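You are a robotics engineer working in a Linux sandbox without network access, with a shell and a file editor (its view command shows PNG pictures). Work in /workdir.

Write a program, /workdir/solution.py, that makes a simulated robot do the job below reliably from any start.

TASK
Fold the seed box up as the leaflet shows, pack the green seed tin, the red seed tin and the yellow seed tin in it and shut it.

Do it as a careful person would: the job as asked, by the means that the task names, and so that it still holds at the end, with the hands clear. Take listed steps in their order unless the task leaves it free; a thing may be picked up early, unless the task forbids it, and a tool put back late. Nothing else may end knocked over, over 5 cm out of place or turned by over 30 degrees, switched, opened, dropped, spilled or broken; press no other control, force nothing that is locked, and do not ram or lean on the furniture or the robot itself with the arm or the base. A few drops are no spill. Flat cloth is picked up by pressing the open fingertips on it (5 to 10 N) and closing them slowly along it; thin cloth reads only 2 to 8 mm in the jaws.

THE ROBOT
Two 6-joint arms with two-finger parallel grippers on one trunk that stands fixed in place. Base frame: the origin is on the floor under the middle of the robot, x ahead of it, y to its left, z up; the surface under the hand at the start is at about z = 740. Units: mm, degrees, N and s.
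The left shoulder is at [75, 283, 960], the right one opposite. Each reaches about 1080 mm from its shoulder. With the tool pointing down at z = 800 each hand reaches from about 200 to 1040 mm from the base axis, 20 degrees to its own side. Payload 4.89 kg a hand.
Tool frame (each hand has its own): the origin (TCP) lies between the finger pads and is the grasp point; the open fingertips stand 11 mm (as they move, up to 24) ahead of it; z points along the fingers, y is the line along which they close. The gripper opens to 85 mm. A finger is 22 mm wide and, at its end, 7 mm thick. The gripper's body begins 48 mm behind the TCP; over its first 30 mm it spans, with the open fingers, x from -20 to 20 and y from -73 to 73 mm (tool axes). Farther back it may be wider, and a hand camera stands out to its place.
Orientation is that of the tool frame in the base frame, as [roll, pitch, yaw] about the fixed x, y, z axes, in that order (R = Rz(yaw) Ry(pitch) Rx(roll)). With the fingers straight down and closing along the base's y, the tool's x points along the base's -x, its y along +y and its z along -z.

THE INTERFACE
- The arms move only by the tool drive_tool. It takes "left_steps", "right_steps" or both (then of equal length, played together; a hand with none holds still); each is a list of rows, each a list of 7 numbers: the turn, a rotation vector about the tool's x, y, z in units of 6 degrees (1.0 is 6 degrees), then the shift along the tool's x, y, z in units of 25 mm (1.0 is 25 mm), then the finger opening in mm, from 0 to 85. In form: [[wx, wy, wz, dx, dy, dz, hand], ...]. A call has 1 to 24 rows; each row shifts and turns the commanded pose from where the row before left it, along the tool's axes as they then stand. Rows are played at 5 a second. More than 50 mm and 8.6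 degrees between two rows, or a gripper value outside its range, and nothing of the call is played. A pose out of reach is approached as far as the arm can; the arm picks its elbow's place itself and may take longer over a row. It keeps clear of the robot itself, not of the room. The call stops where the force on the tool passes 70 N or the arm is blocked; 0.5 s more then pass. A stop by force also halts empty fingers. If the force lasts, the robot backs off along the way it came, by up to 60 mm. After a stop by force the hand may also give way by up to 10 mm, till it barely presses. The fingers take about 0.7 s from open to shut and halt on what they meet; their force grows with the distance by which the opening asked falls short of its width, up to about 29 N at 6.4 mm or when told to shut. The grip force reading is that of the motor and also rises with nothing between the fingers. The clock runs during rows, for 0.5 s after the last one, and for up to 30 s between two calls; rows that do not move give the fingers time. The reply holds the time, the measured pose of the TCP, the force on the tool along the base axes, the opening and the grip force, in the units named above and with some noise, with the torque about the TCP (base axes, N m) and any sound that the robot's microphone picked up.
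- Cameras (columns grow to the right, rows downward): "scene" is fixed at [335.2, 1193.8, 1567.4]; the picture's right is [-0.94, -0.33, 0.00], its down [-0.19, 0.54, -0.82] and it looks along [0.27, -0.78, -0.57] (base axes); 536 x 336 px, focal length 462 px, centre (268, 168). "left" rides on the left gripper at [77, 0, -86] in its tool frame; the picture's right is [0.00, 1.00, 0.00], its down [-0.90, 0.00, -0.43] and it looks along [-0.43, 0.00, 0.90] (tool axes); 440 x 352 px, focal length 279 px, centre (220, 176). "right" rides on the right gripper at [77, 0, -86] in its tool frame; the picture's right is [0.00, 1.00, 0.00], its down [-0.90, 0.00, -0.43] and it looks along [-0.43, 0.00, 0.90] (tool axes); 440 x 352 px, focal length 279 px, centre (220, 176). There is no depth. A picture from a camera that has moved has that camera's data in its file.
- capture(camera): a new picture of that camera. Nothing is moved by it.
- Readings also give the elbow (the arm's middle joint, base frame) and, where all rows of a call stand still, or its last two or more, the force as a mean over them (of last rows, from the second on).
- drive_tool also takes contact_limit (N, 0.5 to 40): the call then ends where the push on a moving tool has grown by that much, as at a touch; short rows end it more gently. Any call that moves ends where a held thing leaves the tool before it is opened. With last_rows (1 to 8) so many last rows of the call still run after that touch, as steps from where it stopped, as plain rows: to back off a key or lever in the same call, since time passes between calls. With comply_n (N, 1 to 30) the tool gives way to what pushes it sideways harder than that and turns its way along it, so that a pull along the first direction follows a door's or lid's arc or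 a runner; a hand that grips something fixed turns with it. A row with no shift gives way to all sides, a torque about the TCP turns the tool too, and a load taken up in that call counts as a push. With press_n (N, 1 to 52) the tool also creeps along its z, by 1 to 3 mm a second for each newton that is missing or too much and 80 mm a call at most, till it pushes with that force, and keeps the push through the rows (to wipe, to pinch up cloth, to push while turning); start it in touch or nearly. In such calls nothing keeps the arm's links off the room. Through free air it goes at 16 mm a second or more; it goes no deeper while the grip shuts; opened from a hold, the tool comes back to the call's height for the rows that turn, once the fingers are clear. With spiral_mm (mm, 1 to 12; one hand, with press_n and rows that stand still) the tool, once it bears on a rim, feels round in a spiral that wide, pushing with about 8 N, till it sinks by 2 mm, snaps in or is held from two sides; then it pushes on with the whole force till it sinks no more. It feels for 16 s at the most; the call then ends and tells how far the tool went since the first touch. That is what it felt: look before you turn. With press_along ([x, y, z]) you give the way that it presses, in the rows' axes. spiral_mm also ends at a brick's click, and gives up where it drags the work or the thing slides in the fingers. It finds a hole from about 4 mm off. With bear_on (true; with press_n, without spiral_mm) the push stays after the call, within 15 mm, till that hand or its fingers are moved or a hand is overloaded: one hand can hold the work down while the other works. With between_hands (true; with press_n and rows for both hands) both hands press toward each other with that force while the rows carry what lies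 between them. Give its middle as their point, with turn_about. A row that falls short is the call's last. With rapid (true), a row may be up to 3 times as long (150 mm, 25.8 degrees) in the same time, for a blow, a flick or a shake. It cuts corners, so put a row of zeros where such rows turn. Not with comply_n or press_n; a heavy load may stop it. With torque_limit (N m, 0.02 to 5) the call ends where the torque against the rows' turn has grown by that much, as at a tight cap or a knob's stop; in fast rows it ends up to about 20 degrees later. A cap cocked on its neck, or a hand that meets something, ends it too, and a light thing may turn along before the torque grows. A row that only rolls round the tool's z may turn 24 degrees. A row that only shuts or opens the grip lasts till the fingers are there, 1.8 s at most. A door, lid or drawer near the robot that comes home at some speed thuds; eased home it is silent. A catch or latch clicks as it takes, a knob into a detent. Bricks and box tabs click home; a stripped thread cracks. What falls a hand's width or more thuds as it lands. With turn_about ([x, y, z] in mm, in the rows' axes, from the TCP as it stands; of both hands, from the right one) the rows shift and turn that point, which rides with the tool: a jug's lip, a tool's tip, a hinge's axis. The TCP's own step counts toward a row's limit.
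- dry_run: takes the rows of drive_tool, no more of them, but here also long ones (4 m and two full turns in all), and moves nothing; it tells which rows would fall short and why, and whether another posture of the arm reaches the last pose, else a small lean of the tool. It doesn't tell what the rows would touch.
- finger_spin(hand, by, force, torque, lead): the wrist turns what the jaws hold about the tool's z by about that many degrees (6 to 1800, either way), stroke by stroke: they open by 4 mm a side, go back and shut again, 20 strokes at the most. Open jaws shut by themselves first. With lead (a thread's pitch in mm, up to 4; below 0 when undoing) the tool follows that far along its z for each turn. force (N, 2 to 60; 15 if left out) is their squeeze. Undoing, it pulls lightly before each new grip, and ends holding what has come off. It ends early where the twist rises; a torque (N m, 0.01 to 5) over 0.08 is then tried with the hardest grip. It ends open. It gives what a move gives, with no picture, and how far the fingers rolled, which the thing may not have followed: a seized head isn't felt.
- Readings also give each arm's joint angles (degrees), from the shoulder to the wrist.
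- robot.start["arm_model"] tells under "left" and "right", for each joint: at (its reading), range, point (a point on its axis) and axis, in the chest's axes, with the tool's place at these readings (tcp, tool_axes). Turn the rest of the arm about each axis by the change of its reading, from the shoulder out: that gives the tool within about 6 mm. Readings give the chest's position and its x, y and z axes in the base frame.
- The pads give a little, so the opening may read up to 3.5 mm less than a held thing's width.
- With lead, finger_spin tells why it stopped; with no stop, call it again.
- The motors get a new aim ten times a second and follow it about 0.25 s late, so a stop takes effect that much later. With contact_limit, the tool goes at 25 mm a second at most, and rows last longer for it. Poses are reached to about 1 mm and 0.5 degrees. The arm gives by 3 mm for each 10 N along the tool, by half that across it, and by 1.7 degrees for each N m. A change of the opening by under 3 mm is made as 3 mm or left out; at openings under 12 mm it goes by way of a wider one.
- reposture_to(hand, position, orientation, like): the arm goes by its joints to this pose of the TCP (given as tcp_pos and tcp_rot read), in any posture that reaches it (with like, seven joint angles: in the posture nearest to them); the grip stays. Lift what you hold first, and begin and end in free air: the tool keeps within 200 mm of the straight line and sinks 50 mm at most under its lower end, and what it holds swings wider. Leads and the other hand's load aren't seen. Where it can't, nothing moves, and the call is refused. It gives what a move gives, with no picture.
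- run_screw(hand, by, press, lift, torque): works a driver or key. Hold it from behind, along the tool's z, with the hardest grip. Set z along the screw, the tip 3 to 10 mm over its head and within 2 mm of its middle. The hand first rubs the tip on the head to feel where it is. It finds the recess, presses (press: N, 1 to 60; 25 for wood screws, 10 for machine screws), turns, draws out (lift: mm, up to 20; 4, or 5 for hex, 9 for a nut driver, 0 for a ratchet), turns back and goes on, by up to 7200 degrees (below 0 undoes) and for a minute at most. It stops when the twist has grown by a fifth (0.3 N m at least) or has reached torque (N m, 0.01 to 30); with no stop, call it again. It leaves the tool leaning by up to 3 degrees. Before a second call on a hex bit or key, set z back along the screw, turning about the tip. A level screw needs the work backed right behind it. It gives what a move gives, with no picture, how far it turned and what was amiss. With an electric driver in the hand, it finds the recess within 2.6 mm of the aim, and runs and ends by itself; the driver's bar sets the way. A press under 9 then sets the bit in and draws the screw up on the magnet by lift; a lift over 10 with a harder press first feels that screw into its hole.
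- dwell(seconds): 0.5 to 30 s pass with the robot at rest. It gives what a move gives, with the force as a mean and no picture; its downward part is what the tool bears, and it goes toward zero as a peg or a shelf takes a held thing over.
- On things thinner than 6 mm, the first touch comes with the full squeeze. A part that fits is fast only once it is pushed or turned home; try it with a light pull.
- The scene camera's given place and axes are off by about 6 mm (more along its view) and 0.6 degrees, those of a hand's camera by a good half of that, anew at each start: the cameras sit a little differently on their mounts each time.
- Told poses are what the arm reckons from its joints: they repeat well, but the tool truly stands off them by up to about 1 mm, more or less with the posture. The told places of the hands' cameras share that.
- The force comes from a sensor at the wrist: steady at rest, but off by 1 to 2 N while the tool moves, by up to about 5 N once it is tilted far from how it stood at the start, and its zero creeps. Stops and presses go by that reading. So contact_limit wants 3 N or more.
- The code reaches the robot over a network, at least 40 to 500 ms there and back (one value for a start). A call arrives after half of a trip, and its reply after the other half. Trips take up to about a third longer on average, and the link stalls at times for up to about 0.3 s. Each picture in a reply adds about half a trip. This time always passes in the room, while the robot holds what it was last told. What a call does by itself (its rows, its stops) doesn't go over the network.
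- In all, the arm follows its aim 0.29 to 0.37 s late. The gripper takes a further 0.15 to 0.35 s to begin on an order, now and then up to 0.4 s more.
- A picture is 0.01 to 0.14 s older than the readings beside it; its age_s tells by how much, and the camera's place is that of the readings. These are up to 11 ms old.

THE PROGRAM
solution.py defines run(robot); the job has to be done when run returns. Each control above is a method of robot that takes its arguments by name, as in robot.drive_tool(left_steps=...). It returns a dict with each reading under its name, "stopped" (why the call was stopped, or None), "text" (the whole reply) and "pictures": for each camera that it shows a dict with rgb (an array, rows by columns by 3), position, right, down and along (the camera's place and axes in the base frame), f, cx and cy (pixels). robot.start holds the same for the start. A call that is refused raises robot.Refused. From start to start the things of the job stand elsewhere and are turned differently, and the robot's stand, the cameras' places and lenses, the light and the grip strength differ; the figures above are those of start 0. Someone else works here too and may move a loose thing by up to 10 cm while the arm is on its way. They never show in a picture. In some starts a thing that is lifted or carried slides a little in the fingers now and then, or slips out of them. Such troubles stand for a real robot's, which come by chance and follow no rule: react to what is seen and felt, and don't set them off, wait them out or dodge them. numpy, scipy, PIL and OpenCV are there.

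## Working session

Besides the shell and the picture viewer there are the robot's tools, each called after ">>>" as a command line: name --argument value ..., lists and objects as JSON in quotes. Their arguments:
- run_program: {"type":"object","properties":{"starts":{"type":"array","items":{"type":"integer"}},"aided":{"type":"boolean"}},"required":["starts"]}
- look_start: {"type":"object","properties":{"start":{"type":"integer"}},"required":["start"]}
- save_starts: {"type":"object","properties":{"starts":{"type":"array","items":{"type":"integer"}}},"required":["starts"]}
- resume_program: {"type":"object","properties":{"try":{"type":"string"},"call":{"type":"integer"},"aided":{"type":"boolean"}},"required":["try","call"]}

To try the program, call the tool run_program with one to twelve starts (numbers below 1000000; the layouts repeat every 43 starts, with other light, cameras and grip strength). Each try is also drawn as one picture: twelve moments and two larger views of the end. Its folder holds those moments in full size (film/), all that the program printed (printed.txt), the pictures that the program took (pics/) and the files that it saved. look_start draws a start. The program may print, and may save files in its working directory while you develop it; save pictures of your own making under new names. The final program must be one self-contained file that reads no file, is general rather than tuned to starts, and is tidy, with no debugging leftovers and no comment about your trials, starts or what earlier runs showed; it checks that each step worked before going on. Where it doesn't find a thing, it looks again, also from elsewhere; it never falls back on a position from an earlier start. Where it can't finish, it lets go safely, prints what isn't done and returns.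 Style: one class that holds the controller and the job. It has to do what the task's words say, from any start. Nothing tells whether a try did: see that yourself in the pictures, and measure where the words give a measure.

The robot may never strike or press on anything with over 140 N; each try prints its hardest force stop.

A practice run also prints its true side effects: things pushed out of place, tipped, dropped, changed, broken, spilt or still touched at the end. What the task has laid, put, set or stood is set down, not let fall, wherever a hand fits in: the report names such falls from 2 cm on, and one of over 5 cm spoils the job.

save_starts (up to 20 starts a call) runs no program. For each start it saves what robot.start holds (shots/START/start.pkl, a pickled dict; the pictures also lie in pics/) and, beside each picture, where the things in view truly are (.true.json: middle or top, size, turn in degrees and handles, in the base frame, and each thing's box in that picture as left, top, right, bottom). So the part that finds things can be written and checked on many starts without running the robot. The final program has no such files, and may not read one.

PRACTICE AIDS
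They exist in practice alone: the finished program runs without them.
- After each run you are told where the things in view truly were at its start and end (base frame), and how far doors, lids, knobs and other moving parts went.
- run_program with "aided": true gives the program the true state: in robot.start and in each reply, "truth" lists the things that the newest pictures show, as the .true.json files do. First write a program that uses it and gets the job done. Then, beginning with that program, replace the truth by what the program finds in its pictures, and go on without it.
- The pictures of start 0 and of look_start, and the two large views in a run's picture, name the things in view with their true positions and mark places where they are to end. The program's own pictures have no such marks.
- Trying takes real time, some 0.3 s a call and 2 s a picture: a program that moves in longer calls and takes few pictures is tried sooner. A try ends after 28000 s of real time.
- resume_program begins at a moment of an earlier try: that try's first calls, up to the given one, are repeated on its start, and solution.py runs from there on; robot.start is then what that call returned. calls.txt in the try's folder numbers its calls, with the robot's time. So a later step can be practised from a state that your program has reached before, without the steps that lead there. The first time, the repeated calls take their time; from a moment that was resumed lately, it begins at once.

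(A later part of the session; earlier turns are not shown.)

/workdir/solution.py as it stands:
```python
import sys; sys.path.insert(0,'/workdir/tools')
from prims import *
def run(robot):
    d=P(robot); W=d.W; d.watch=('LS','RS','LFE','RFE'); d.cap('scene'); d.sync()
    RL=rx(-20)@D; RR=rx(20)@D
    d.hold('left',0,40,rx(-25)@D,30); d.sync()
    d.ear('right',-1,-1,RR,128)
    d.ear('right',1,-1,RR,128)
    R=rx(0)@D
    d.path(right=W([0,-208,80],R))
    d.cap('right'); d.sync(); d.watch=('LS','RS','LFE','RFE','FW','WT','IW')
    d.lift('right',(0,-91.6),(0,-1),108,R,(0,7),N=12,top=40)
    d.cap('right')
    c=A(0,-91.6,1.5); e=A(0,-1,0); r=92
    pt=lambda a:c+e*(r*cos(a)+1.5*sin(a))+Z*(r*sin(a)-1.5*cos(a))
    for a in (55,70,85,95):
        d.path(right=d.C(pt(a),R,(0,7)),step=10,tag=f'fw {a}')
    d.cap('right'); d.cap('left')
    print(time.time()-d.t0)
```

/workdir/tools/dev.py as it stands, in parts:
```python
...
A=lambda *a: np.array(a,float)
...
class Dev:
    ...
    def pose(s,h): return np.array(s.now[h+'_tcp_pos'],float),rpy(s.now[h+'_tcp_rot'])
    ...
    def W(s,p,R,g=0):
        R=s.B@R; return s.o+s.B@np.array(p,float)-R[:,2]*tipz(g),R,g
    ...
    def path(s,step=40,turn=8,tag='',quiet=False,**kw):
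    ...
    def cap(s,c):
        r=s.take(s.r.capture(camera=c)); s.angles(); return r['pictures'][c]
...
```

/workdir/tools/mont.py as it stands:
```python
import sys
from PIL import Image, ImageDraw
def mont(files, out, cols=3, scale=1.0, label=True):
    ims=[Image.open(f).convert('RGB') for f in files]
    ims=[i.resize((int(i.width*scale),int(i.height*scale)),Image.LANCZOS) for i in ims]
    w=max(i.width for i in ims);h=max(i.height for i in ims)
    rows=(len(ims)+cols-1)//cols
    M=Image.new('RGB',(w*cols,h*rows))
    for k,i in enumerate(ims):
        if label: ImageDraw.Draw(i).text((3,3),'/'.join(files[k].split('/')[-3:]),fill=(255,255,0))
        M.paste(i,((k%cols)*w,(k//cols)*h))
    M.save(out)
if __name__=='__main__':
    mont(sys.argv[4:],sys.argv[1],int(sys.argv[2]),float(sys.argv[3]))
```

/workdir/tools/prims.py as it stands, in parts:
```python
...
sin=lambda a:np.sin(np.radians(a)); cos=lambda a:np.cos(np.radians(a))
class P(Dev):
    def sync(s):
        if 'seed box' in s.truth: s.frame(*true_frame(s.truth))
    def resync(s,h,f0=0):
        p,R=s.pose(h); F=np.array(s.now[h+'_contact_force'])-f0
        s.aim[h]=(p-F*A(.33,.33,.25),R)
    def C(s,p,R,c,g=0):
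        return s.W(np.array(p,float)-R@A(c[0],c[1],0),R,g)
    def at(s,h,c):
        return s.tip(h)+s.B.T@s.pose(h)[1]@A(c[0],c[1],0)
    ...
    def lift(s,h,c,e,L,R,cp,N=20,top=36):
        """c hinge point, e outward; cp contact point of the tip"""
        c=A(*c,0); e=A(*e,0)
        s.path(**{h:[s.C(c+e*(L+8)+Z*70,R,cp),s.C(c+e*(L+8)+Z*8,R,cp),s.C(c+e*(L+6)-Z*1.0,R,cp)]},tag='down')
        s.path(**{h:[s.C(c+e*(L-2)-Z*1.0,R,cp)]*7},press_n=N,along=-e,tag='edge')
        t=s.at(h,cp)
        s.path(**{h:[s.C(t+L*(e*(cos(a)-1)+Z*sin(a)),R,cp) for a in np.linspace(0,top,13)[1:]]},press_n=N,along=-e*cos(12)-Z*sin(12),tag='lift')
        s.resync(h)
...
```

>>> resume_program --try "runs/008_start10" --call 30 --aided true

```text
start 10: the program ran to its end; ended at 92 s after 19 calls; force stops 0; side effects: seedbox is still touched; picture: runs/009_start10/film.png
truly, at the start (base frame, mm): seed box middle [707.0, 12.0, 741.0], turned 0.0 degrees; seed tin middle [604.0, -266.0, 749.0], turned 28.0 degrees; seed box inside top [707.0, 13.0, 743.0], turned 0.0 degrees; seed tin middle [945.0, -106.0, 749.0], turned -3.0 degrees; seed tin middle [936.0, -251.0, 749.0], turned 124.0 degrees; seed box left back ear middle [586.0, 129.0, 741.0], turned to 0.0 degrees (shut 90.0, open 0.0); seed box left lid wing middle [596.0, 245.0, 741.0], turned to 0.0 degrees (shut 90.0, open 0.0); seed box inner wall middle [706.0, -163.0, 741.0], turned to -0.0 degrees (shut 90.0, open 0.0); seed box wall top middle [707.0, -134.0, 741.0], turned to -0.0 degrees (shut 90.0, open 0.0); seed box left front ear middle [585.0, -105.0, 741.0], turned to -0.0 degrees (shut 90.0, open 0.0); seed box front wall middle [707.0, -106.0, 741.0], turned to -0.0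 degrees (shut 90.0, open 0.0); seed box left side middle [585.0, 12.0, 741.0], turned to 0.0 degrees (shut 90.0, open 0.0); seed box back wall middle [708.0, 129.0, 741.0], turned to -0.0 degrees (shut 90.0, open 0.0); seed box lid middle [708.0, 241.0, 741.0], turned to 0.0 degrees (shut 90.0, open 0.0); seed box lid flap middle [709.0, 349.0, 741.0], turned to 0.0 degrees (shut 90.0, open 0.0); seed box right front ear middle [829.0, -106.0, 741.0], turned to -0.0 degrees (shut 90.0, open 0.0)
truly, at the end (base frame, mm): seed box middle [712.0, 14.0, 741.0], turned 0.0 degrees; seed box inside top [712.0, 15.0, 743.0], turned 0.0 degrees; seed tin middle [945.0, -106.0, 749.0], turned -3.0 degrees; seed tin middle [936.0, -251.0, 749.0], turned 124.0 degrees; seed box back wall middle [711.0, 131.0, 742.0], turned to 0.2 degrees (shut 90.0, open 0.0); seed box left back ear middle [637.0, 112.0, 771.0], turned to 69.9 degrees (shut 90.0, open 0.0); seed box right back ear middle [787.0, 112.0, 772.0], turned to 69.0 degrees (shut 90.0, open 0.0); seed box left side middle [611.0, 13.0, 767.0], turned to 79.4 degrees (shut 90.0, open 0.0); seed box left front ear middle [638.0, -84.0, 772.0], turned to 72.3 degrees (shut 90.0, open 0.0); seed box right side middle [814.0, 14.0, 767.0], turned to 78.2 degrees (shut 90.0, open 0.0); seed box right front ear middle [786.0, -83.0, 772.0], turned to 73.1 degrees (shut 90.0, open 0.0); seed box front wall middle [712.0, -104.0, 742.0], turned to 1.0 degrees (shut 90.0, open 0.0); seed box wall top middle [712.0, -132.0, 742.0], turned to -0.4 degrees (shut 90.0, open 0.0); seed box inner wall middle [712.0, -161.0, 743.0], turned to -0.2 degrees (shut 90.0, open 0.0); seed box lid middle [711.0, 243.0, 742.0], turned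 to -0.2 degrees (shut 90.0, open 0.0); seed box left lid wing middle [599.0, 246.0, 742.0], turned to 0.0 degrees (shut 90.0, open 0.0)
truly, parts that move: seed box left back ear turns from 90 (shut) to 0 (open) degrees: 0 at the start, -47.2 to 138.7 on the way, 69.9 at the end; seed box left lid wing turns from 90 (shut) to 0 (open) degrees: 0 at the start, 0 to 0 on the way, 0 at the end; seed box inner wall turns from 90 (shut) to 0 (open) degrees: -0 at the start, -0.2 to 0.1 on the way, -0.2 at the end; seed box wall top turns from 90 (shut) to 0 (open) degrees: -0 at the start, -0.4 to 0.1 on the way, -0.4 at the end; seed box left front ear turns from 90 (shut) to 0 (open) degrees: -0 at the start, -47.3 to 143.1 on the way, 72.3 at the end; seed box front wall turns from 90 (shut) to 0 (open) degrees: -0 at the start, -0 to 1.1 on the way, 1 at the end; seed box left side turns from 90 (shut) to 0 (open) degrees: 0 at the start, 0 to 152.2 on the way, 79.4 at the end; seed box back wall turns from 90 (shut) to 0 (open) degrees: -0 at the start, -0 to 0.3 on the way, 0.2 at the end
-1.  -0.1 -0.6] w0.0 [711.0, 13.0, 741.0] 0.0 t0 LFE=143.1 LS=80.0 RFE=-23.0 RS=78.9
  71.5 off |l F[-6.3  1.6 30.2] |r tip[ -66.  -117.4   82.2] err[0.8 0.6 0.2] F[-1.  -0.4 -1.5] w0.0 [711.0, 13.0, 741.0] 0.0 t0 LFE=72.4 LS=79.4 RFE=-23.0 RS=78.9
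  76.3 ear |l F[-5.7  1.  30.1] |r tip[ 64.7 -61.9  12.3] err[1.2 0.6 0.3] F[-1.9  0.3  0.4] w0.0 [711.0, 13.0, 741.0] 0.0 t0 LFE=72.4 LS=79.4 RFE=145.3 RS=78.5
  78.1 off |l F[-4.9  1.3 29.7] |r tip[  67.3 -117.3   82.7] err[0.5 0.6 0.7] F[-0.9  0.1 -1.2] w0.0 [711.0, 13.0, 741.0] 0.0 t0 LFE=72.4 LS=79.4 RFE=73.2 RS=78.2
  79.5  |l F[-4.5  1.9 29.8] |r tip[   1.2 -206.9   80.8] err[1.  1.1 0.8] F[-0.1  0.   0.6] w0.0 [711.0, 13.0, 741.0] 0.0 t0 LFE=72.3 LS=79.4 RFE=73.1 RS=78.2
       ([711.0, 13.0, 741.0], 0.0, 0) BW=0 FW=0 IW=-0 LBE=70 LFE=72 LS=79 L=-0 RBE=69 RFE=73 RS=78 WT=-0
  81.2 down |l F[-5.5  1.5 30.2] |r tip[   0.9 -212.1   -0.3] err[0.8 0.6 0.7] F[ 0.4 -0.2  0.5] w0.0 [711.0, 13.0, 741.0] 0.0 t0 FW=0.0 IW=-0.0 LFE=72.3 LS=79.4 RFE=73.1 RS=78.2 WT=-0.0
  83.4 edge |l F[-3.6  3.3 28.6] |r tip[   1.6 -202.4   -0.5] err[0. 0. 0.] F[ -0.5 -11.6   0. ] w0.0 [712.0, 14.0, 741.0] 0.0 t0 FW=0.0 IW=0.1 LFE=72.3 LS=79.4 RFE=73.1 RS=78.2 WT=0.1
  86.6 lift |l F[-3.5  3.  28.5] |r tip[   0.9 -169.6   68.5] err[0. 0. 0.] F[-0.5 -0.5 -0.7] w0.0 [712.0, 14.0, 741.0] 0.0 t0 FW=1.1 IW=-0.2 LFE=72.3 LS=79.4 RFE=73.1 RS=78.2 WT=-0.4
       ([712.0, 14.0, 741.0], 0.0, 0) BW=0 FW=1 IW=-0 LBE=70 LFE=72 LS=79 L=-0 RBE=69 RFE=73 RS=78 WT=-0
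  87.9 fw 55 |l F[-3.4  3.4 28.5] |r tip[  -0.3 -152.8   76. ] err[-0.2 -0.2 -0. ] F[-0.2  0.1 -0.6] w0.0 [712.0, 14.0, 741.0] 0.0 t0 FW=1.1 IW=-0.2 LFE=72.3 LS=79.4 RFE=73.1 RS=78.2 WT=-0.4
  89.3 fw 70 |l F[-2.8  3.  28.3] |r tip[  -0.4 -132.4   87.4] err[-0.4 -1.  -0.1] F[-0.6 -0.7 -0.6] w0.0 [712.0, 14.0, 741.0] 0.0 t0 FW=1.1 IW=-0.2 LFE=72.3 LS=79.4 RFE=73.1 RS=78.2 WT=-0.4
  90.7 fw 85 |l F[-3.   3.  28.3] |r tip[  -0.2 -108.7   92.4] err[-0.1 -0.6 -0.6] F[-0.2 -1.   0.2] w0.0 [712.0, 14.0, 741.0] 0.0 t0 FW=1.0 IW=-0.2 LFE=72.3 LS=79.4 RFE=73.1 RS=78.2 WT=-0.4
  91.8 fw 95 |l F[-3.2  2.9 28.7] |r tip[ -0.6 -93.1  93.4] err[-0.5 -1.1  0.1] F[ 0.1  0.1 -1. ] w0.0 [712.0, 14.0, 741.0] 0.0 t0 FW=1.0 IW=-0.2 LFE=72.3 LS=79.4 RFE=73.1 RS=78.2 WT=-0.4
       ([712.0, 14.0, 741.0], 0.0, 0) BW=0 FW=1 IW=-0 LBE=70 LFE=72 LLW=0 LS=79 L=-0 RBE=69 RFE=73 RS=78 WT=-0
       ([712.0, 14.0, 741.0], 0.0, 0) BW=0 FW=1 IW=-0 LBE=70 LFE=72 LLW=0 LS=79 L=-0 RBE=69 RFE=73 RS=78 WT=-0
57.82814955711365
```

```bash
cd /workdir; cat > tools/last.sh <<'E'
#!/bin/bash
# head of the last run's print and a montage of its pictures
cd /workdir; R=$(ls -d runs/* | tail -1)
n=$(wc -c < $R/printed.txt); [ $n -gt 3000 ] && head -c $((n-2900)) $R/printed.txt
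python3 tools/mont.py tmp/m.png ${1:-3} ${2:-1} $(ls $R/pics/*.png | grep -v /000_ | tail -${3:-9})
E
chmod +x tools/last.sh; tools/last.sh 3 1 6
```

```text
(no output)
```

View /workdir/tmp/m.png

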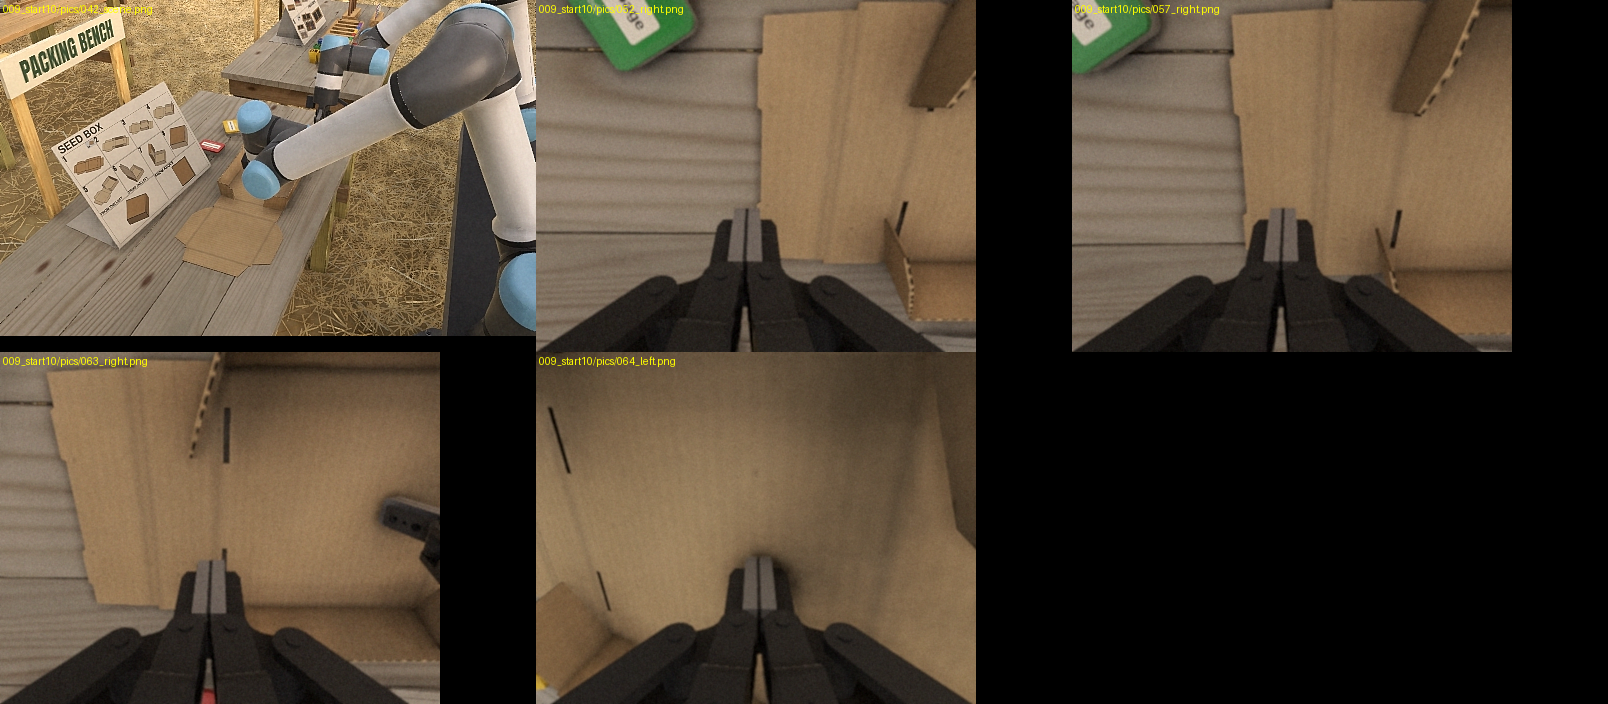

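```bash
cd /workdir; grep " 79.5 s" runs/009_start10/calls.txt; cat > exp/e5.py <<'E'
import sys; sys.path.insert(0,'/workdir/tools')
from prims import *
def run(robot):
    d=P(robot); W=d.W; d.sync()
    d.watch=('LS','RS','LFE','RFE','FW','WT','IW')
    R=rz(90)@D
    d.path(right=W([0,-215,80],R))
    d.cap('right'); d.sync(); 
    d.lift('right',(0,-91.6),(0,-1),108,R,(-11,0),N=14,top=40)
    if d.truth['front wall']['now']<15: return
    c=A(0,-91.6,1.5); e=A(0,-1,0); r=92
    pt=lambda a:c+e*(r*cos(a)+1.5*sin(a))+Z*(r*sin(a)-1.5*cos(a))
    for a in (55,70,85,95):
        d.path(right=d.C(pt(a),R,(-11,0)),step=10,tag=f'fw {a}')
    d.cap('right'); d.sync()
    d.path(right=[d.C(pt(a),R,(-11,0)) for a in (75,55,35)]+[W([0,-215,55],R)],tag='back'); d.aim['right']=d.pose('right')
    w=55; R=D
    d.path(right=d.C([0,-200,55],R,(0,w/2+6.5),w),tag='turn')
    d.path(right=[d.C(pt(a),R,(0,w/2+6.5),w) for a in (40,50,60,70,80,90)],tag='up')
    for a in (25,50,75):
        d.path(right=d.C([0,-91.6+40*sin(a)-1.5*cos(a),52.4+40*cos(a)+1.5*sin(a)],R,(0,w/2+6.5),w),step=10,tag=f'psi {a}')
    d.cap('right')
    for v,z,w in ((-55,55,55),(-55,42,55),(-55,42,42),(-55,25,42),(-68,25,28),(-68,15,28),(-78,15,18)):
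        d.path(right=[d.C([0,v,z],R,(0,w/2),w)]*2,step=6,tag=f'roll {v} {z} {w}')
    d.path(right=[W([0,-88,15],R,0)]*6,tag='pinch')
    d.cap('right'); d.cap('left')
    d.path(right=[W([0,-88,15],R,40)]*4,tag='open')
    d.path(right=W([0,-88,100],R,40),tag='away')
    d.cap('right')
    print(time.time()-d.t0)
E
cp exp/e5.py solution.py
```

```text
38 79.5 s drive_tool
```

>>> resume_program --try "runs/009_start10" --call 38 --aided true

```text
start 10: the program ran to its end; ended at 90 s after 5 calls; force stops 0; side effects: seedbox is still touched; picture: runs/010_start10/film.png
truly, at the start (base frame, mm): seed box middle [707.0, 12.0, 741.0], turned 0.0 degrees; seed tin middle [604.0, -266.0, 749.0], turned 28.0 degrees; seed box inside top [707.0, 13.0, 743.0], turned 0.0 degrees; seed tin middle [945.0, -106.0, 749.0], turned -3.0 degrees; seed tin middle [936.0, -251.0, 749.0], turned 124.0 degrees; seed box left back ear middle [586.0, 129.0, 741.0], turned to 0.0 degrees (shut 90.0, open 0.0); seed box left lid wing middle [596.0, 245.0, 741.0], turned to 0.0 degrees (shut 90.0, open 0.0); seed box inner wall middle [706.0, -163.0, 741.0], turned to -0.0 degrees (shut 90.0, open 0.0); seed box wall top middle [707.0, -134.0, 741.0], turned to -0.0 degrees (shut 90.0, open 0.0); seed box left front ear middle [585.0, -105.0, 741.0], turned to -0.0 degrees (shut 90.0, open 0.0); seed box front wall middle [707.0, -106.0, 741.0], turned to -0.0 degrees (shut 90.0, open 0.0); seed box left side middle [585.0, 12.0, 741.0], turned to 0.0 degrees (shut 90.0, open 0.0); seed box back wall middle [708.0, 129.0, 741.0], turned to -0.0 degrees (shut 90.0, open 0.0); seed box lid middle [708.0, 241.0, 741.0], turned to 0.0 degrees (shut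 90.0, open 0.0); seed box lid flap middle [709.0, 349.0, 741.0], turned to 0.0 degrees (shut 90.0, open 0.0); seed box right front ear middle [829.0, -106.0, 741.0], turned to -0.0 degrees (shut 90.0, open 0.0)
truly, at the end (base frame, mm): seed box middle [712.0, 14.0, 741.0], turned 0.0 degrees; seed tin middle [604.0, -266.0, 749.0], turned 28.0 degrees; seed box inside top [712.0, 16.0, 743.0], turned 0.0 degrees; seed tin middle [945.0, -106.0, 749.0], turned -3.0 degrees; seed tin middle [936.0, -251.0, 749.0], turned 124.0 degrees; seed box back wall middle [711.0, 131.0, 741.0], turned to 0.2 degrees (shut 90.0, open 0.0); seed box left back ear middle [637.0, 112.0, 771.0], turned to 69.9 degrees (shut 90.0, open 0.0); seed box inner wall middle [712.0, -161.0, 742.0], turned to -1.4 degrees (shut 90.0, open 0.0); seed box right back ear middle [787.0, 113.0, 772.0], turned to 69.0 degrees (shut 90.0, open 0.0); seed box wall top middle [712.0, -132.0, 743.0], turned to -1.1 degrees (shut 90.0, open 0.0); seed box front wall middle [712.0, -103.0, 742.0], turned to 1.3 degrees (shut 90.0, open 0.0); seed box left side middle [610.0, 14.0, 767.0], turned to 79.4 degrees (shut 90.0, open 0.0); seed box right side middle [813.0, 14.0, 767.0], turned to 78.2 degrees (shut 90.0, open 0.0); seed box left front ear middle [638.0, -83.0, 772.0], turned to 72.3 degrees (shut 90.0, open 0.0); seed box right front ear middle [786.0, -83.0, 772.0], turned to 73.1 degrees (shut 90.0, open 0.0); seed box lid middle [711.0, 243.0, 742.0], turned to -0.2 degrees (shut 90.0, open 0.0)
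truly, parts that move: seed box left back ear turns from 90 (shut) to 0 (open) degrees: 0 at the start, 0 to 69.9 on the way, 69.9 at the end; seed box left lid wing turns from 90 (shut) to 0 (open) degrees: 0 at the start, 0 to 0 on the way, 0 at the end; seed box inner wall turns from 90 (shut) to 0 (open) degrees: -0 at the start, -1.4 to -0 on the way, -1.4 at the end; seed box wall top turns from 90 (shut) to 0 (open) degrees: -0 at the start, -1.1 to -0 on the way, -1.1 at the end; seed box left front ear turns from 90 (shut) to 0 (open) degrees: -0 at the start, -22.1 to 143.1 on the way, 72.3 at the end; seed box front wall turns from 90 (shut) to 0 (open) degrees: -0 at the start, -0 to 1.3 on the way, 1.3 at the end; seed box left side turns from 90 (shut) to 0 (open) degrees: 0 at the start, 0 to 80 on the way, 79.4 at the end; seed box back wall turns from 90 (shut) to 0 (open) degrees: -0 at the start, -0 to 0.2 on the way, 0.2 at the end
  82.6  |l F[-5.1  0.9 30.1] |r tip[   0.2 -215.3   79.6] err[ 0.3 -0.3 -0.4] F[-0.6  0.   0. ] w0.0 [711.0, 13.0, 741.0] 0.0 t0 FW=0.0 IW=-0.0 LFE=72.3 LS=79.4 RFE=73.1 RS=78.2 WT=-0.0
       ([711.0, 13.0, 741.0], 0.0, 0) BW=0 FW=0 IW=-0 LBE=70 LFE=72 LS=79 L=-0 RBE=69 RFE=73 RS=78 WT=-0
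  84.4 down |l F[-5.1  1.3 30.5] |r tip[  -0.4 -216.9   -1.2] err[-0.2 -0.1 -0.2] F[-0.  -1.4  1.9] w0.0 [711.0, 13.0, 741.0] 0.0 t0 FW=0.0 IW=-0.0 LFE=72.3 LS=79.4 RFE=73.1 RS=78.2 WT=-0.0
  86.6 edge |l F[-5.2  3.6 29.9] |r tip[  -0.7 -208.9   -0.8] err[0. 0. 0.] F[  0.8 -13.7   2.1] w0.0 [712.0, 14.0, 741.0] 0.0 t0 FW=-0.0 IW=0.0 LFE=72.3 LS=79.4 RFE=73.1 RS=78.2 WT=-0.0
  89.8 lift |l F[-4.3  3.7 29.5] |r tip[  -0.8 -173.5   67.1] err[0. 0. 0.] F[ 0.2 -0.6  0.2] w0.0 [712.0, 14.0, 741.0] 0.0 t0 FW=1.3 IW=-1.4 LFE=72.3 LS=79.4 RFE=73.1 RS=78.2 WT=-1.1
```

```bash
cd /workdir; tools/last.sh 3 1 6
```

```text
(no output)
```

View /workdir/tmp/m.png

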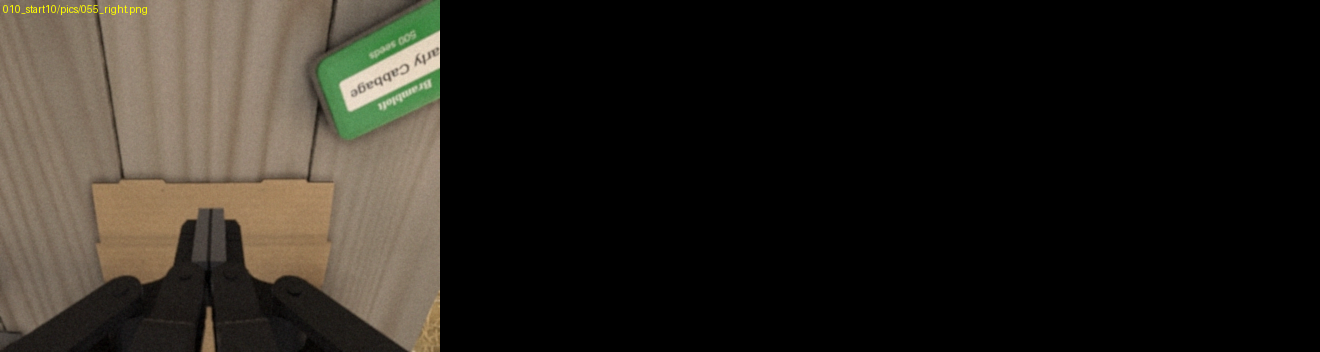

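```bash
cd /workdir; cat runs/010_start10/calls.txt | tail -6; cat > exp/e6.py <<'E'
import sys; sys.path.insert(0,'/workdir/tools')
from prims import *
def run(robot):
    d=P(robot); W=d.W; d.sync(); s=d; h='right'
    d.watch=('FW','WT','IW')
    R=rz(90)@D; cp=(-11,0)
    c=A(0,-91.6,0); e=A(0,-1,0); L=108
    for N,rows in ((14,[0.7]*6),(14,[2]*3)):
        s.path(**{h:[s.C(c+e*(L+8)+Z*20,R,cp),s.C(c+e*(L+8)+Z*8,R,cp),s.C(c+e*(L+6)-Z*1.0,R,cp)]},tag='down')
        s.path(**{h:[s.C(c+e*(L-2)-Z*1.0,R,cp)]*7},press_n=N,along=-e,tag='edge')
        for k in range(3):
            t=s.at(h,cp)
            s.path(**{h:[s.C(t+Z*z,R,cp) for z in np.cumsum(rows)]},press_n=N,along=-e,tag='lift')
        s.resync(h)
        s.path(**{h:[s.C(s.at(h,cp)+e*15,R,cp)]*3},tag='off'); s.aim[h]=s.pose(h)
E
cp exp/e6.py solution.py
```

```text
38 79.5 s drive_tool
39 82.6 s drive_tool
40 82.8 s capture
41 84.4 s drive_tool
42 86.6 s drive_tool
43 89.8 s drive_tool
```

>>> resume_program --try "runs/010_start10" --call 40 --aided true

```text
start 10: the program ran to its end; ended at 103 s after 12 calls; force stops 0; side effects: seedbox is still touched; picture: runs/011_start10/film.png
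truly, at the start (base frame, mm): seed box middle [707.0, 12.0, 741.0], turned 0.0 degrees; seed tin middle [604.0, -266.0, 749.0], turned 28.0 degrees; seed box inside top [707.0, 13.0, 743.0], turned 0.0 degrees; seed tin middle [945.0, -106.0, 749.0], turned -3.0 degrees; seed tin middle [936.0, -251.0, 749.0], turned 124.0 degrees; seed box left back ear middle [586.0, 129.0, 741.0], turned to 0.0 degrees (shut 90.0, open 0.0); seed box left lid wing middle [596.0, 245.0, 741.0], turned to 0.0 degrees (shut 90.0, open 0.0); seed box inner wall middle [706.0, -163.0, 741.0], turned to -0.0 degrees (shut 90.0, open 0.0); seed box wall top middle [707.0, -134.0, 741.0], turned to -0.0 degrees (shut 90.0, open 0.0); seed box left front ear middle [585.0, -105.0, 741.0], turned to -0.0 degrees (shut 90.0, open 0.0); seed box front wall middle [707.0, -106.0, 741.0], turned to -0.0 degrees (shut 90.0, open 0.0); seed box left side middle [585.0, 12.0, 741.0], turned to 0.0 degrees (shut 90.0, open 0.0); seed box back wall middle [708.0, 129.0, 741.0], turned to -0.0 degrees (shut 90.0, open 0.0); seed box lid middle [708.0, 241.0, 741.0], turned to 0.0 degrees (shut 90.0, open 0.0); seed box lid flap middle [709.0, 349.0, 741.0], turned to 0.0 degrees (shut 90.0, open 0.0); seed box right front ear middle [829.0, -106.0, 741.0], turned to -0.0 degrees (shut 90.0, open 0.0)
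truly, at the end (base frame, mm): seed box middle [712.0, 15.0, 741.0], turned 0.0 degrees; seed tin middle [604.0, -266.0, 749.0], turned 28.0 degrees; seed box inside top [712.0, 17.0, 743.0], turned 0.0 degrees; seed tin middle [945.0, -106.0, 749.0], turned -3.0 degrees; seed tin middle [936.0, -251.0, 749.0], turned 124.0 degrees; seed box inner wall middle [713.0, -159.0, 742.0], turned to 0.7 degrees (shut 90.0, open 0.0); seed box back wall middle [712.0, 133.0, 741.0], turned to 0.2 degrees (shut 90.0, open 0.0); seed box wall top middle [713.0, -131.0, 742.0], turned to 0.5 degrees (shut 90.0, open 0.0); seed box left back ear middle [637.0, 113.0, 771.0], turned to 69.8 degrees (shut 90.0, open 0.0); seed box front wall middle [713.0, -102.0, 741.0], turned to -0.0 degrees (shut 90.0, open 0.0); seed box left side middle [611.0, 15.0, 767.0], turned to 79.4 degrees (shut 90.0, open 0.0); seed box right side middle [814.0, 16.0, 767.0], turned to 78.2 degrees (shut 90.0, open 0.0); seed box right front ear middle [787.0, -81.0, 772.0], turned to 73.1 degrees (shut 90.0, open 0.0); seed box lid middle [712.0, 245.0, 742.0], turned to -0.2 degrees (shut 90.0, open 0.0); seed box left lid wing middle [600.0, 248.0, 742.0], turned to 0.0 degrees (shut 90.0, open 0.0); seed box right lid wing middle [823.0, 248.0, 742.0], turned to 0.0 degrees (shut 90.0, open 0.0)
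truly, parts that move: seed box left back ear turns from 90 (shut) to 0 (open) degrees: 0 at the start, 0 to 69.9 on the way, 69.8 at the end; seed box left lid wing turns from 90 (shut) to 0 (open) degrees: 0 at the start, 0 to 0 on the way, 0 at the end; seed box inner wall turns from 90 (shut) to 0 (open) degrees: -0 at the start, -0 to 6.2 on the way, 0.7 at the end; seed box wall top turns from 90 (shut) to 0 (open) degrees: -0 at the start, -0 to 6.7 on the way, 0.5 at the end; seed box left front ear turns from 90 (shut) to 0 (open) degrees: -0 at the start, -0 to -0 on the way, -0 at the end; seed box front wall turns from 90 (shut) to 0 (open) degrees: -0 at the start, -0 to 4.7 on the way, -0 at the end; seed box left side turns from 90 (shut) to 0 (open) degrees: 0 at the start, 0 to 79.4 on the way, 79.4 at the end; seed box back wall turns from 90 (shut) to 0 (open) degrees: -0 at the start, -0 to 0.2 on the way, 0.2 at the end
  84.4 down |l F[-5.1  1.2 30.1] |r tip[   0.1 -216.3   -1. ] err[ 0.1  0.3 -0. ] F[-0.3 -1.2  1.6] w0.0 [711.0, 13.0, 741.0] 0.0 t0 FW=0.0 IW=-0.0 WT=-0.0
  86.6 edge |l F[-4.6  6.9 30.1] |r tip[   0.5 -207.7   -1. ] err[0. 0. 0.] F[  0.1 -13.9   2.2] w0.0 [712.0, 14.0, 741.0] 0.0 t0 FW=-0.0 IW=0.0 WT=-0.0
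  88.5 lift |l F[-4.7  7.  29.7] |r tip[   0.3 -207.5    3. ] err[0. 0. 0.] F[  0.6 -14.2  -0.5] w0.0 [712.0, 15.0, 741.0] 0.0 t0 FW=1.8 IW=0.1 WT=0.4
  90.5 lift |l F[-3.7  6.9 29.9] |r tip[   0.5 -206.9    6.9] err[0. 0. 0.] F[  0.5 -13.5   0.4] w0.0 [712.0, 15.0, 741.0] 0.0 t0 FW=2.3 IW=1.8 WT=2.2
  92.5 lift |l F[-3.4  7.  29.7] |r tip[   0.5 -206.4   10.8] err[0. 0. 0.] F[  0.1 -12.7  -0.4] w0.0 [712.0, 15.0, 741.0] 0.0 t0 FW=2.9 IW=3.5 WT=3.9
  93.8 off |l F[-3.4  6.6 29.9] |r tip[   0.3 -220.7   10.9] err[-0.3  0.3  0. ] F[ 0.3  0.2 -0.3] w0.0 [712.0, 15.0, 741.0] 0.0 t0 FW=0.5 IW=1.0 WT=0.9
  95.2 down |l F[-3.5  6.2 29.8] |r tip[  -0.  -216.4   -1.1] err[-0.   0.1 -0.1] F[ 0.5 -0.5  0.1] w0.0 [712.0, 15.0, 741.0] 0.0 t0 FW=0.5 IW=1.0 WT=0.9
  97.4 edge |l F[-2.5  6.9 29.8] |r tip[   0.1 -206.9   -0.7] err[0. 0. 0.] F[ -1.9 -14.2   2.1] w0.0 [712.0, 15.0, 741.0] 0.0 t0 FW=0.3 IW=1.0 WT=0.9
  98.8 lift |l F[-2.8  7.5 29.9] |r tip[   0.3 -206.6    4.2] err[0. 0. 0.] F[  0.3 -12.6  -0.1] w0.0 [712.0, 15.0, 741.0] 0.0 t0 FW=2.9 IW=1.0 WT=1.5
 100.1 lift |l F[-2.9  7.5 29.8] |r tip[   0.2 -205.6   10.6] err[0. 0. 0.] F[  0.4 -12.7   0.9] w0.0 [712.0, 15.0, 741.0] 0.0 t0 FW=3.2 IW=4.3 WT=4.7
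 101.5 lift |l F[-2.6  7.6 30. ] |r tip[   0.1 -204.6   16.7] err[0. 0. 0.] F[ -0.9 -10.6   1. ] w0.0 [712.0, 15.0, 741.0] 0.0 t0 FW=4.7 IW=6.2 WT=6.7
 103.0 off |l F[-2.2  6.8 29.8] |r tip[  -0.4 -219.1   17.5] err[-0.5  0.3  0.7] F[-1.  -0.7 -0.9] w0.0 [712.0, 15.0, 741.0] 0.0 t0 FW=-0.0 IW=0.7 WT=0.5
```

```bash
cd /workdir; python3 - <<'E'
s=open('exp/e5.py').read()
a=s.index("    d.path(right=W([0,-215,80],R))"); b=s.index("    c=A(0,-91.6,1.5)")
s=s[:a]+'''    s=d; h='right'; cp=(-11,0); c=A(0,-91.6,0); e=A(0,-1,0); L=108
    s.path(**{h:[s.C(c+e*(L+8)+Z*8,R,cp),s.C(c+e*(L+6)-Z*1.0,R,cp)]},tag='down')
    s.path(**{h:[s.C(c+e*(L-2)-Z*1.0,R,cp)]*7+[s.C(c+e*(L-2)+Z*(z-1),R,cp) for z in np.cumsum([.5,.7,1,1,1.5,1.5,2,2,2,2,2,2,2,2])]},press_n=11,along=-e,tag='edge')
    s.resync(h); t=s.at(h,cp); r=np.hypot(t[1]+91.6,t[2]); a0=np.degrees(np.arcsin(t[2]/r)); print(r,a0)
    for a0,a1,r0,r1 in ((a0,25,r-3,r-3),(25,40,r-3,r-4),(40,55,r-4,r-5)):
        s.path(**{h:[s.C(c+q*(e*cos(a)+Z*sin(a)),R,cp) for a,q in zip(np.linspace(a0,a1,7)[1:],np.linspace(r0,r1,6))]},tag='arc')
    if d.truth['front wall']['now']<15: return
'''+s[b:].replace("(55,70,85,95)","(70,85,95)")
open('exp/e5.py','w').write(s)
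E
cp exp/e5.py solution.py
```

```text
(no output)
```

>>> resume_program --try "runs/010_start10" --call 40 --aided true

```text
start 10: the program ran to its end; ended at 95 s after 5 calls; force stops 0; side effects: seedbox is still touched; picture: runs/012_start10/film.png
truly, at the start (base frame, mm): seed box middle [707.0, 12.0, 741.0], turned 0.0 degrees; seed tin middle [604.0, -266.0, 749.0], turned 28.0 degrees; seed box inside top [707.0, 13.0, 743.0], turned 0.0 degrees; seed tin middle [945.0, -106.0, 749.0], turned -3.0 degrees; seed tin middle [936.0, -251.0, 749.0], turned 124.0 degrees; seed box left back ear middle [586.0, 129.0, 741.0], turned to 0.0 degrees (shut 90.0, open 0.0); seed box left lid wing middle [596.0, 245.0, 741.0], turned to 0.0 degrees (shut 90.0, open 0.0); seed box inner wall middle [706.0, -163.0, 741.0], turned to -0.0 degrees (shut 90.0, open 0.0); seed box wall top middle [707.0, -134.0, 741.0], turned to -0.0 degrees (shut 90.0, open 0.0); seed box left front ear middle [585.0, -105.0, 741.0], turned to -0.0 degrees (shut 90.0, open 0.0); seed box front wall middle [707.0, -106.0, 741.0], turned to -0.0 degrees (shut 90.0, open 0.0); seed box left side middle [585.0, 12.0, 741.0], turned to 0.0 degrees (shut 90.0, open 0.0); seed box back wall middle [708.0, 129.0, 741.0], turned to -0.0 degrees (shut 90.0, open 0.0); seed box lid middle [708.0, 241.0, 741.0], turned to 0.0 degrees (shut 90.0, open 0.0); seed box lid flap middle [709.0, 349.0, 741.0], turned to 0.0 degrees (shut 90.0, open 0.0); seed box right front ear middle [829.0, -106.0, 741.0], turned to -0.0 degrees (shut 90.0, open 0.0)
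truly, at the end (base frame, mm): seed box middle [712.0, 14.0, 741.0], turned 0.0 degrees; seed tin middle [604.0, -266.0, 749.0], turned 28.0 degrees; seed box inside top [712.0, 16.0, 743.0], turned 0.0 degrees; seed tin middle [945.0, -106.0, 749.0], turned -3.0 degrees; seed tin middle [936.0, -251.0, 749.0], turned 124.0 degrees; seed box back wall middle [712.0, 131.0, 741.0], turned to 0.2 degrees (shut 90.0, open 0.0); seed box left back ear middle [637.0, 112.0, 771.0], turned to 69.9 degrees (shut 90.0, open 0.0); seed box wall top middle [712.0, -132.0, 742.0], turned to -0.7 degrees (shut 90.0, open 0.0); seed box inner wall middle [712.0, -161.0, 742.0], turned to -0.6 degrees (shut 90.0, open 0.0); seed box left side middle [611.0, 14.0, 767.0], turned to 79.4 degrees (shut 90.0, open 0.0); seed box right side middle [813.0, 14.0, 767.0], turned to 78.2 degrees (shut 90.0, open 0.0); seed box front wall middle [712.0, -103.0, 742.0], turned to 0.6 degrees (shut 90.0, open 0.0); seed box left front ear middle [638.0, -83.0, 772.0], turned to 72.3 degrees (shut 90.0, open 0.0); seed box right front ear middle [786.0, -83.0, 772.0], turned to 73.1 degrees (shut 90.0, open 0.0); seed box lid middle [711.0, 243.0, 742.0], turned to -0.2 degrees (shut 90.0, open 0.0); seed box left lid wing middle [599.0, 246.0, 742.0], turned to 0.0 degrees (shut 90.0, open 0.0)
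truly, parts that move: seed box left back ear turns from 90 (shut) to 0 (open) degrees: 0 at the start, 0 to 69.9 on the way, 69.9 at the end; seed box left lid wing turns from 90 (shut) to 0 (open) degrees: 0 at the start, 0 to 0 on the way, 0 at the end; seed box inner wall turns from 90 (shut) to 0 (open) degrees: -0 at the start, -0.6 to 10.7 on the way, -0.6 at the end; seed box wall top turns from 90 (shut) to 0 (open) degrees: -0 at the start, -0.7 to 11.9 on the way, -0.7 at the end; seed box left front ear turns from 90 (shut) to 0 (open) degrees: -0 at the start, -0 to 72.3 on the way, 72.3 at the end; seed box front wall turns from 90 (shut) to 0 (open) degrees: -0 at the start, -0 to 13.8 on the way, 0.6 at the end; seed box left side turns from 90 (shut) to 0 (open) degrees: 0 at the start, 0 to 79.4 on the way, 79.4 at the end; seed box back wall turns from 90 (shut) to 0 (open) degrees: -0 at the start, -0 to 0.2 on the way, 0.2 at the end
  84.2 down |l F[-5.1  1.3 30. ] |r tip[  -0.1 -216.7   -0.7] err[-0.1 -0.1  0.3] F[ 0.3 -0.8 -0.2] w0.0 [711.0, 13.0, 741.0] 0.0 t0 FW=0.0 IW=-0.0 LS=79.4 RFE=73.1 RS=78.2 WT=-0.0
  89.2 edge |l F[-4.4  4.2 30.3] |r tip[   0.3 -205.8   21.1] err[0. 0. 0.] F[ 0.9 -7.1 -0.6] w0.0 [712.0, 14.0, 741.0] 0.0 t0 FW=6.7 IW=5.0 LS=79.4 RFE=73.1 RS=78.2 WT=5.6
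105.35063572307067 11.481042257676988
  91.2 arc |l F[-4.2  3.9 30. ] |r tip[   0.4 -197.4   43.3] err[ 0.4 -2.2  0. ] F[ 1.2 -7.   0.7] w0.0 [712.0, 14.0, 741.0] 0.0 t0 FW=13.8 IW=10.7 LS=79.4 RFE=73.1 RS=78.2 WT=11.9
  93.1 arc |l F[-4.   3.5 29.9] |r tip[   0.  -179.7   64.9] err[ 0.1  0.2 -0.3] F[ 0.4  0.6 -0.7] w0.0 [712.0, 14.0, 741.0] 0.0 t0 FW=0.6 IW=-0.6 LS=79.4 RFE=73.1 RS=78.2 WT=-0.7
  95.1 arc |l F[-3.7  3.5 30. ] |r tip[   0.1 -160.    82.9] err[ 0.1 -0.2  0.7] F[-0.3  0.2 -0.4] w0.0 [712.0, 14.0, 741.0] 0.0 t0 FW=0.6 IW=-0.6 LS=79.4 RFE=73.1 RS=78.2 WT=-0.7
```

```bash
cd /workdir; tools/last.sh 3 1 6
```

```text
(no output)
```

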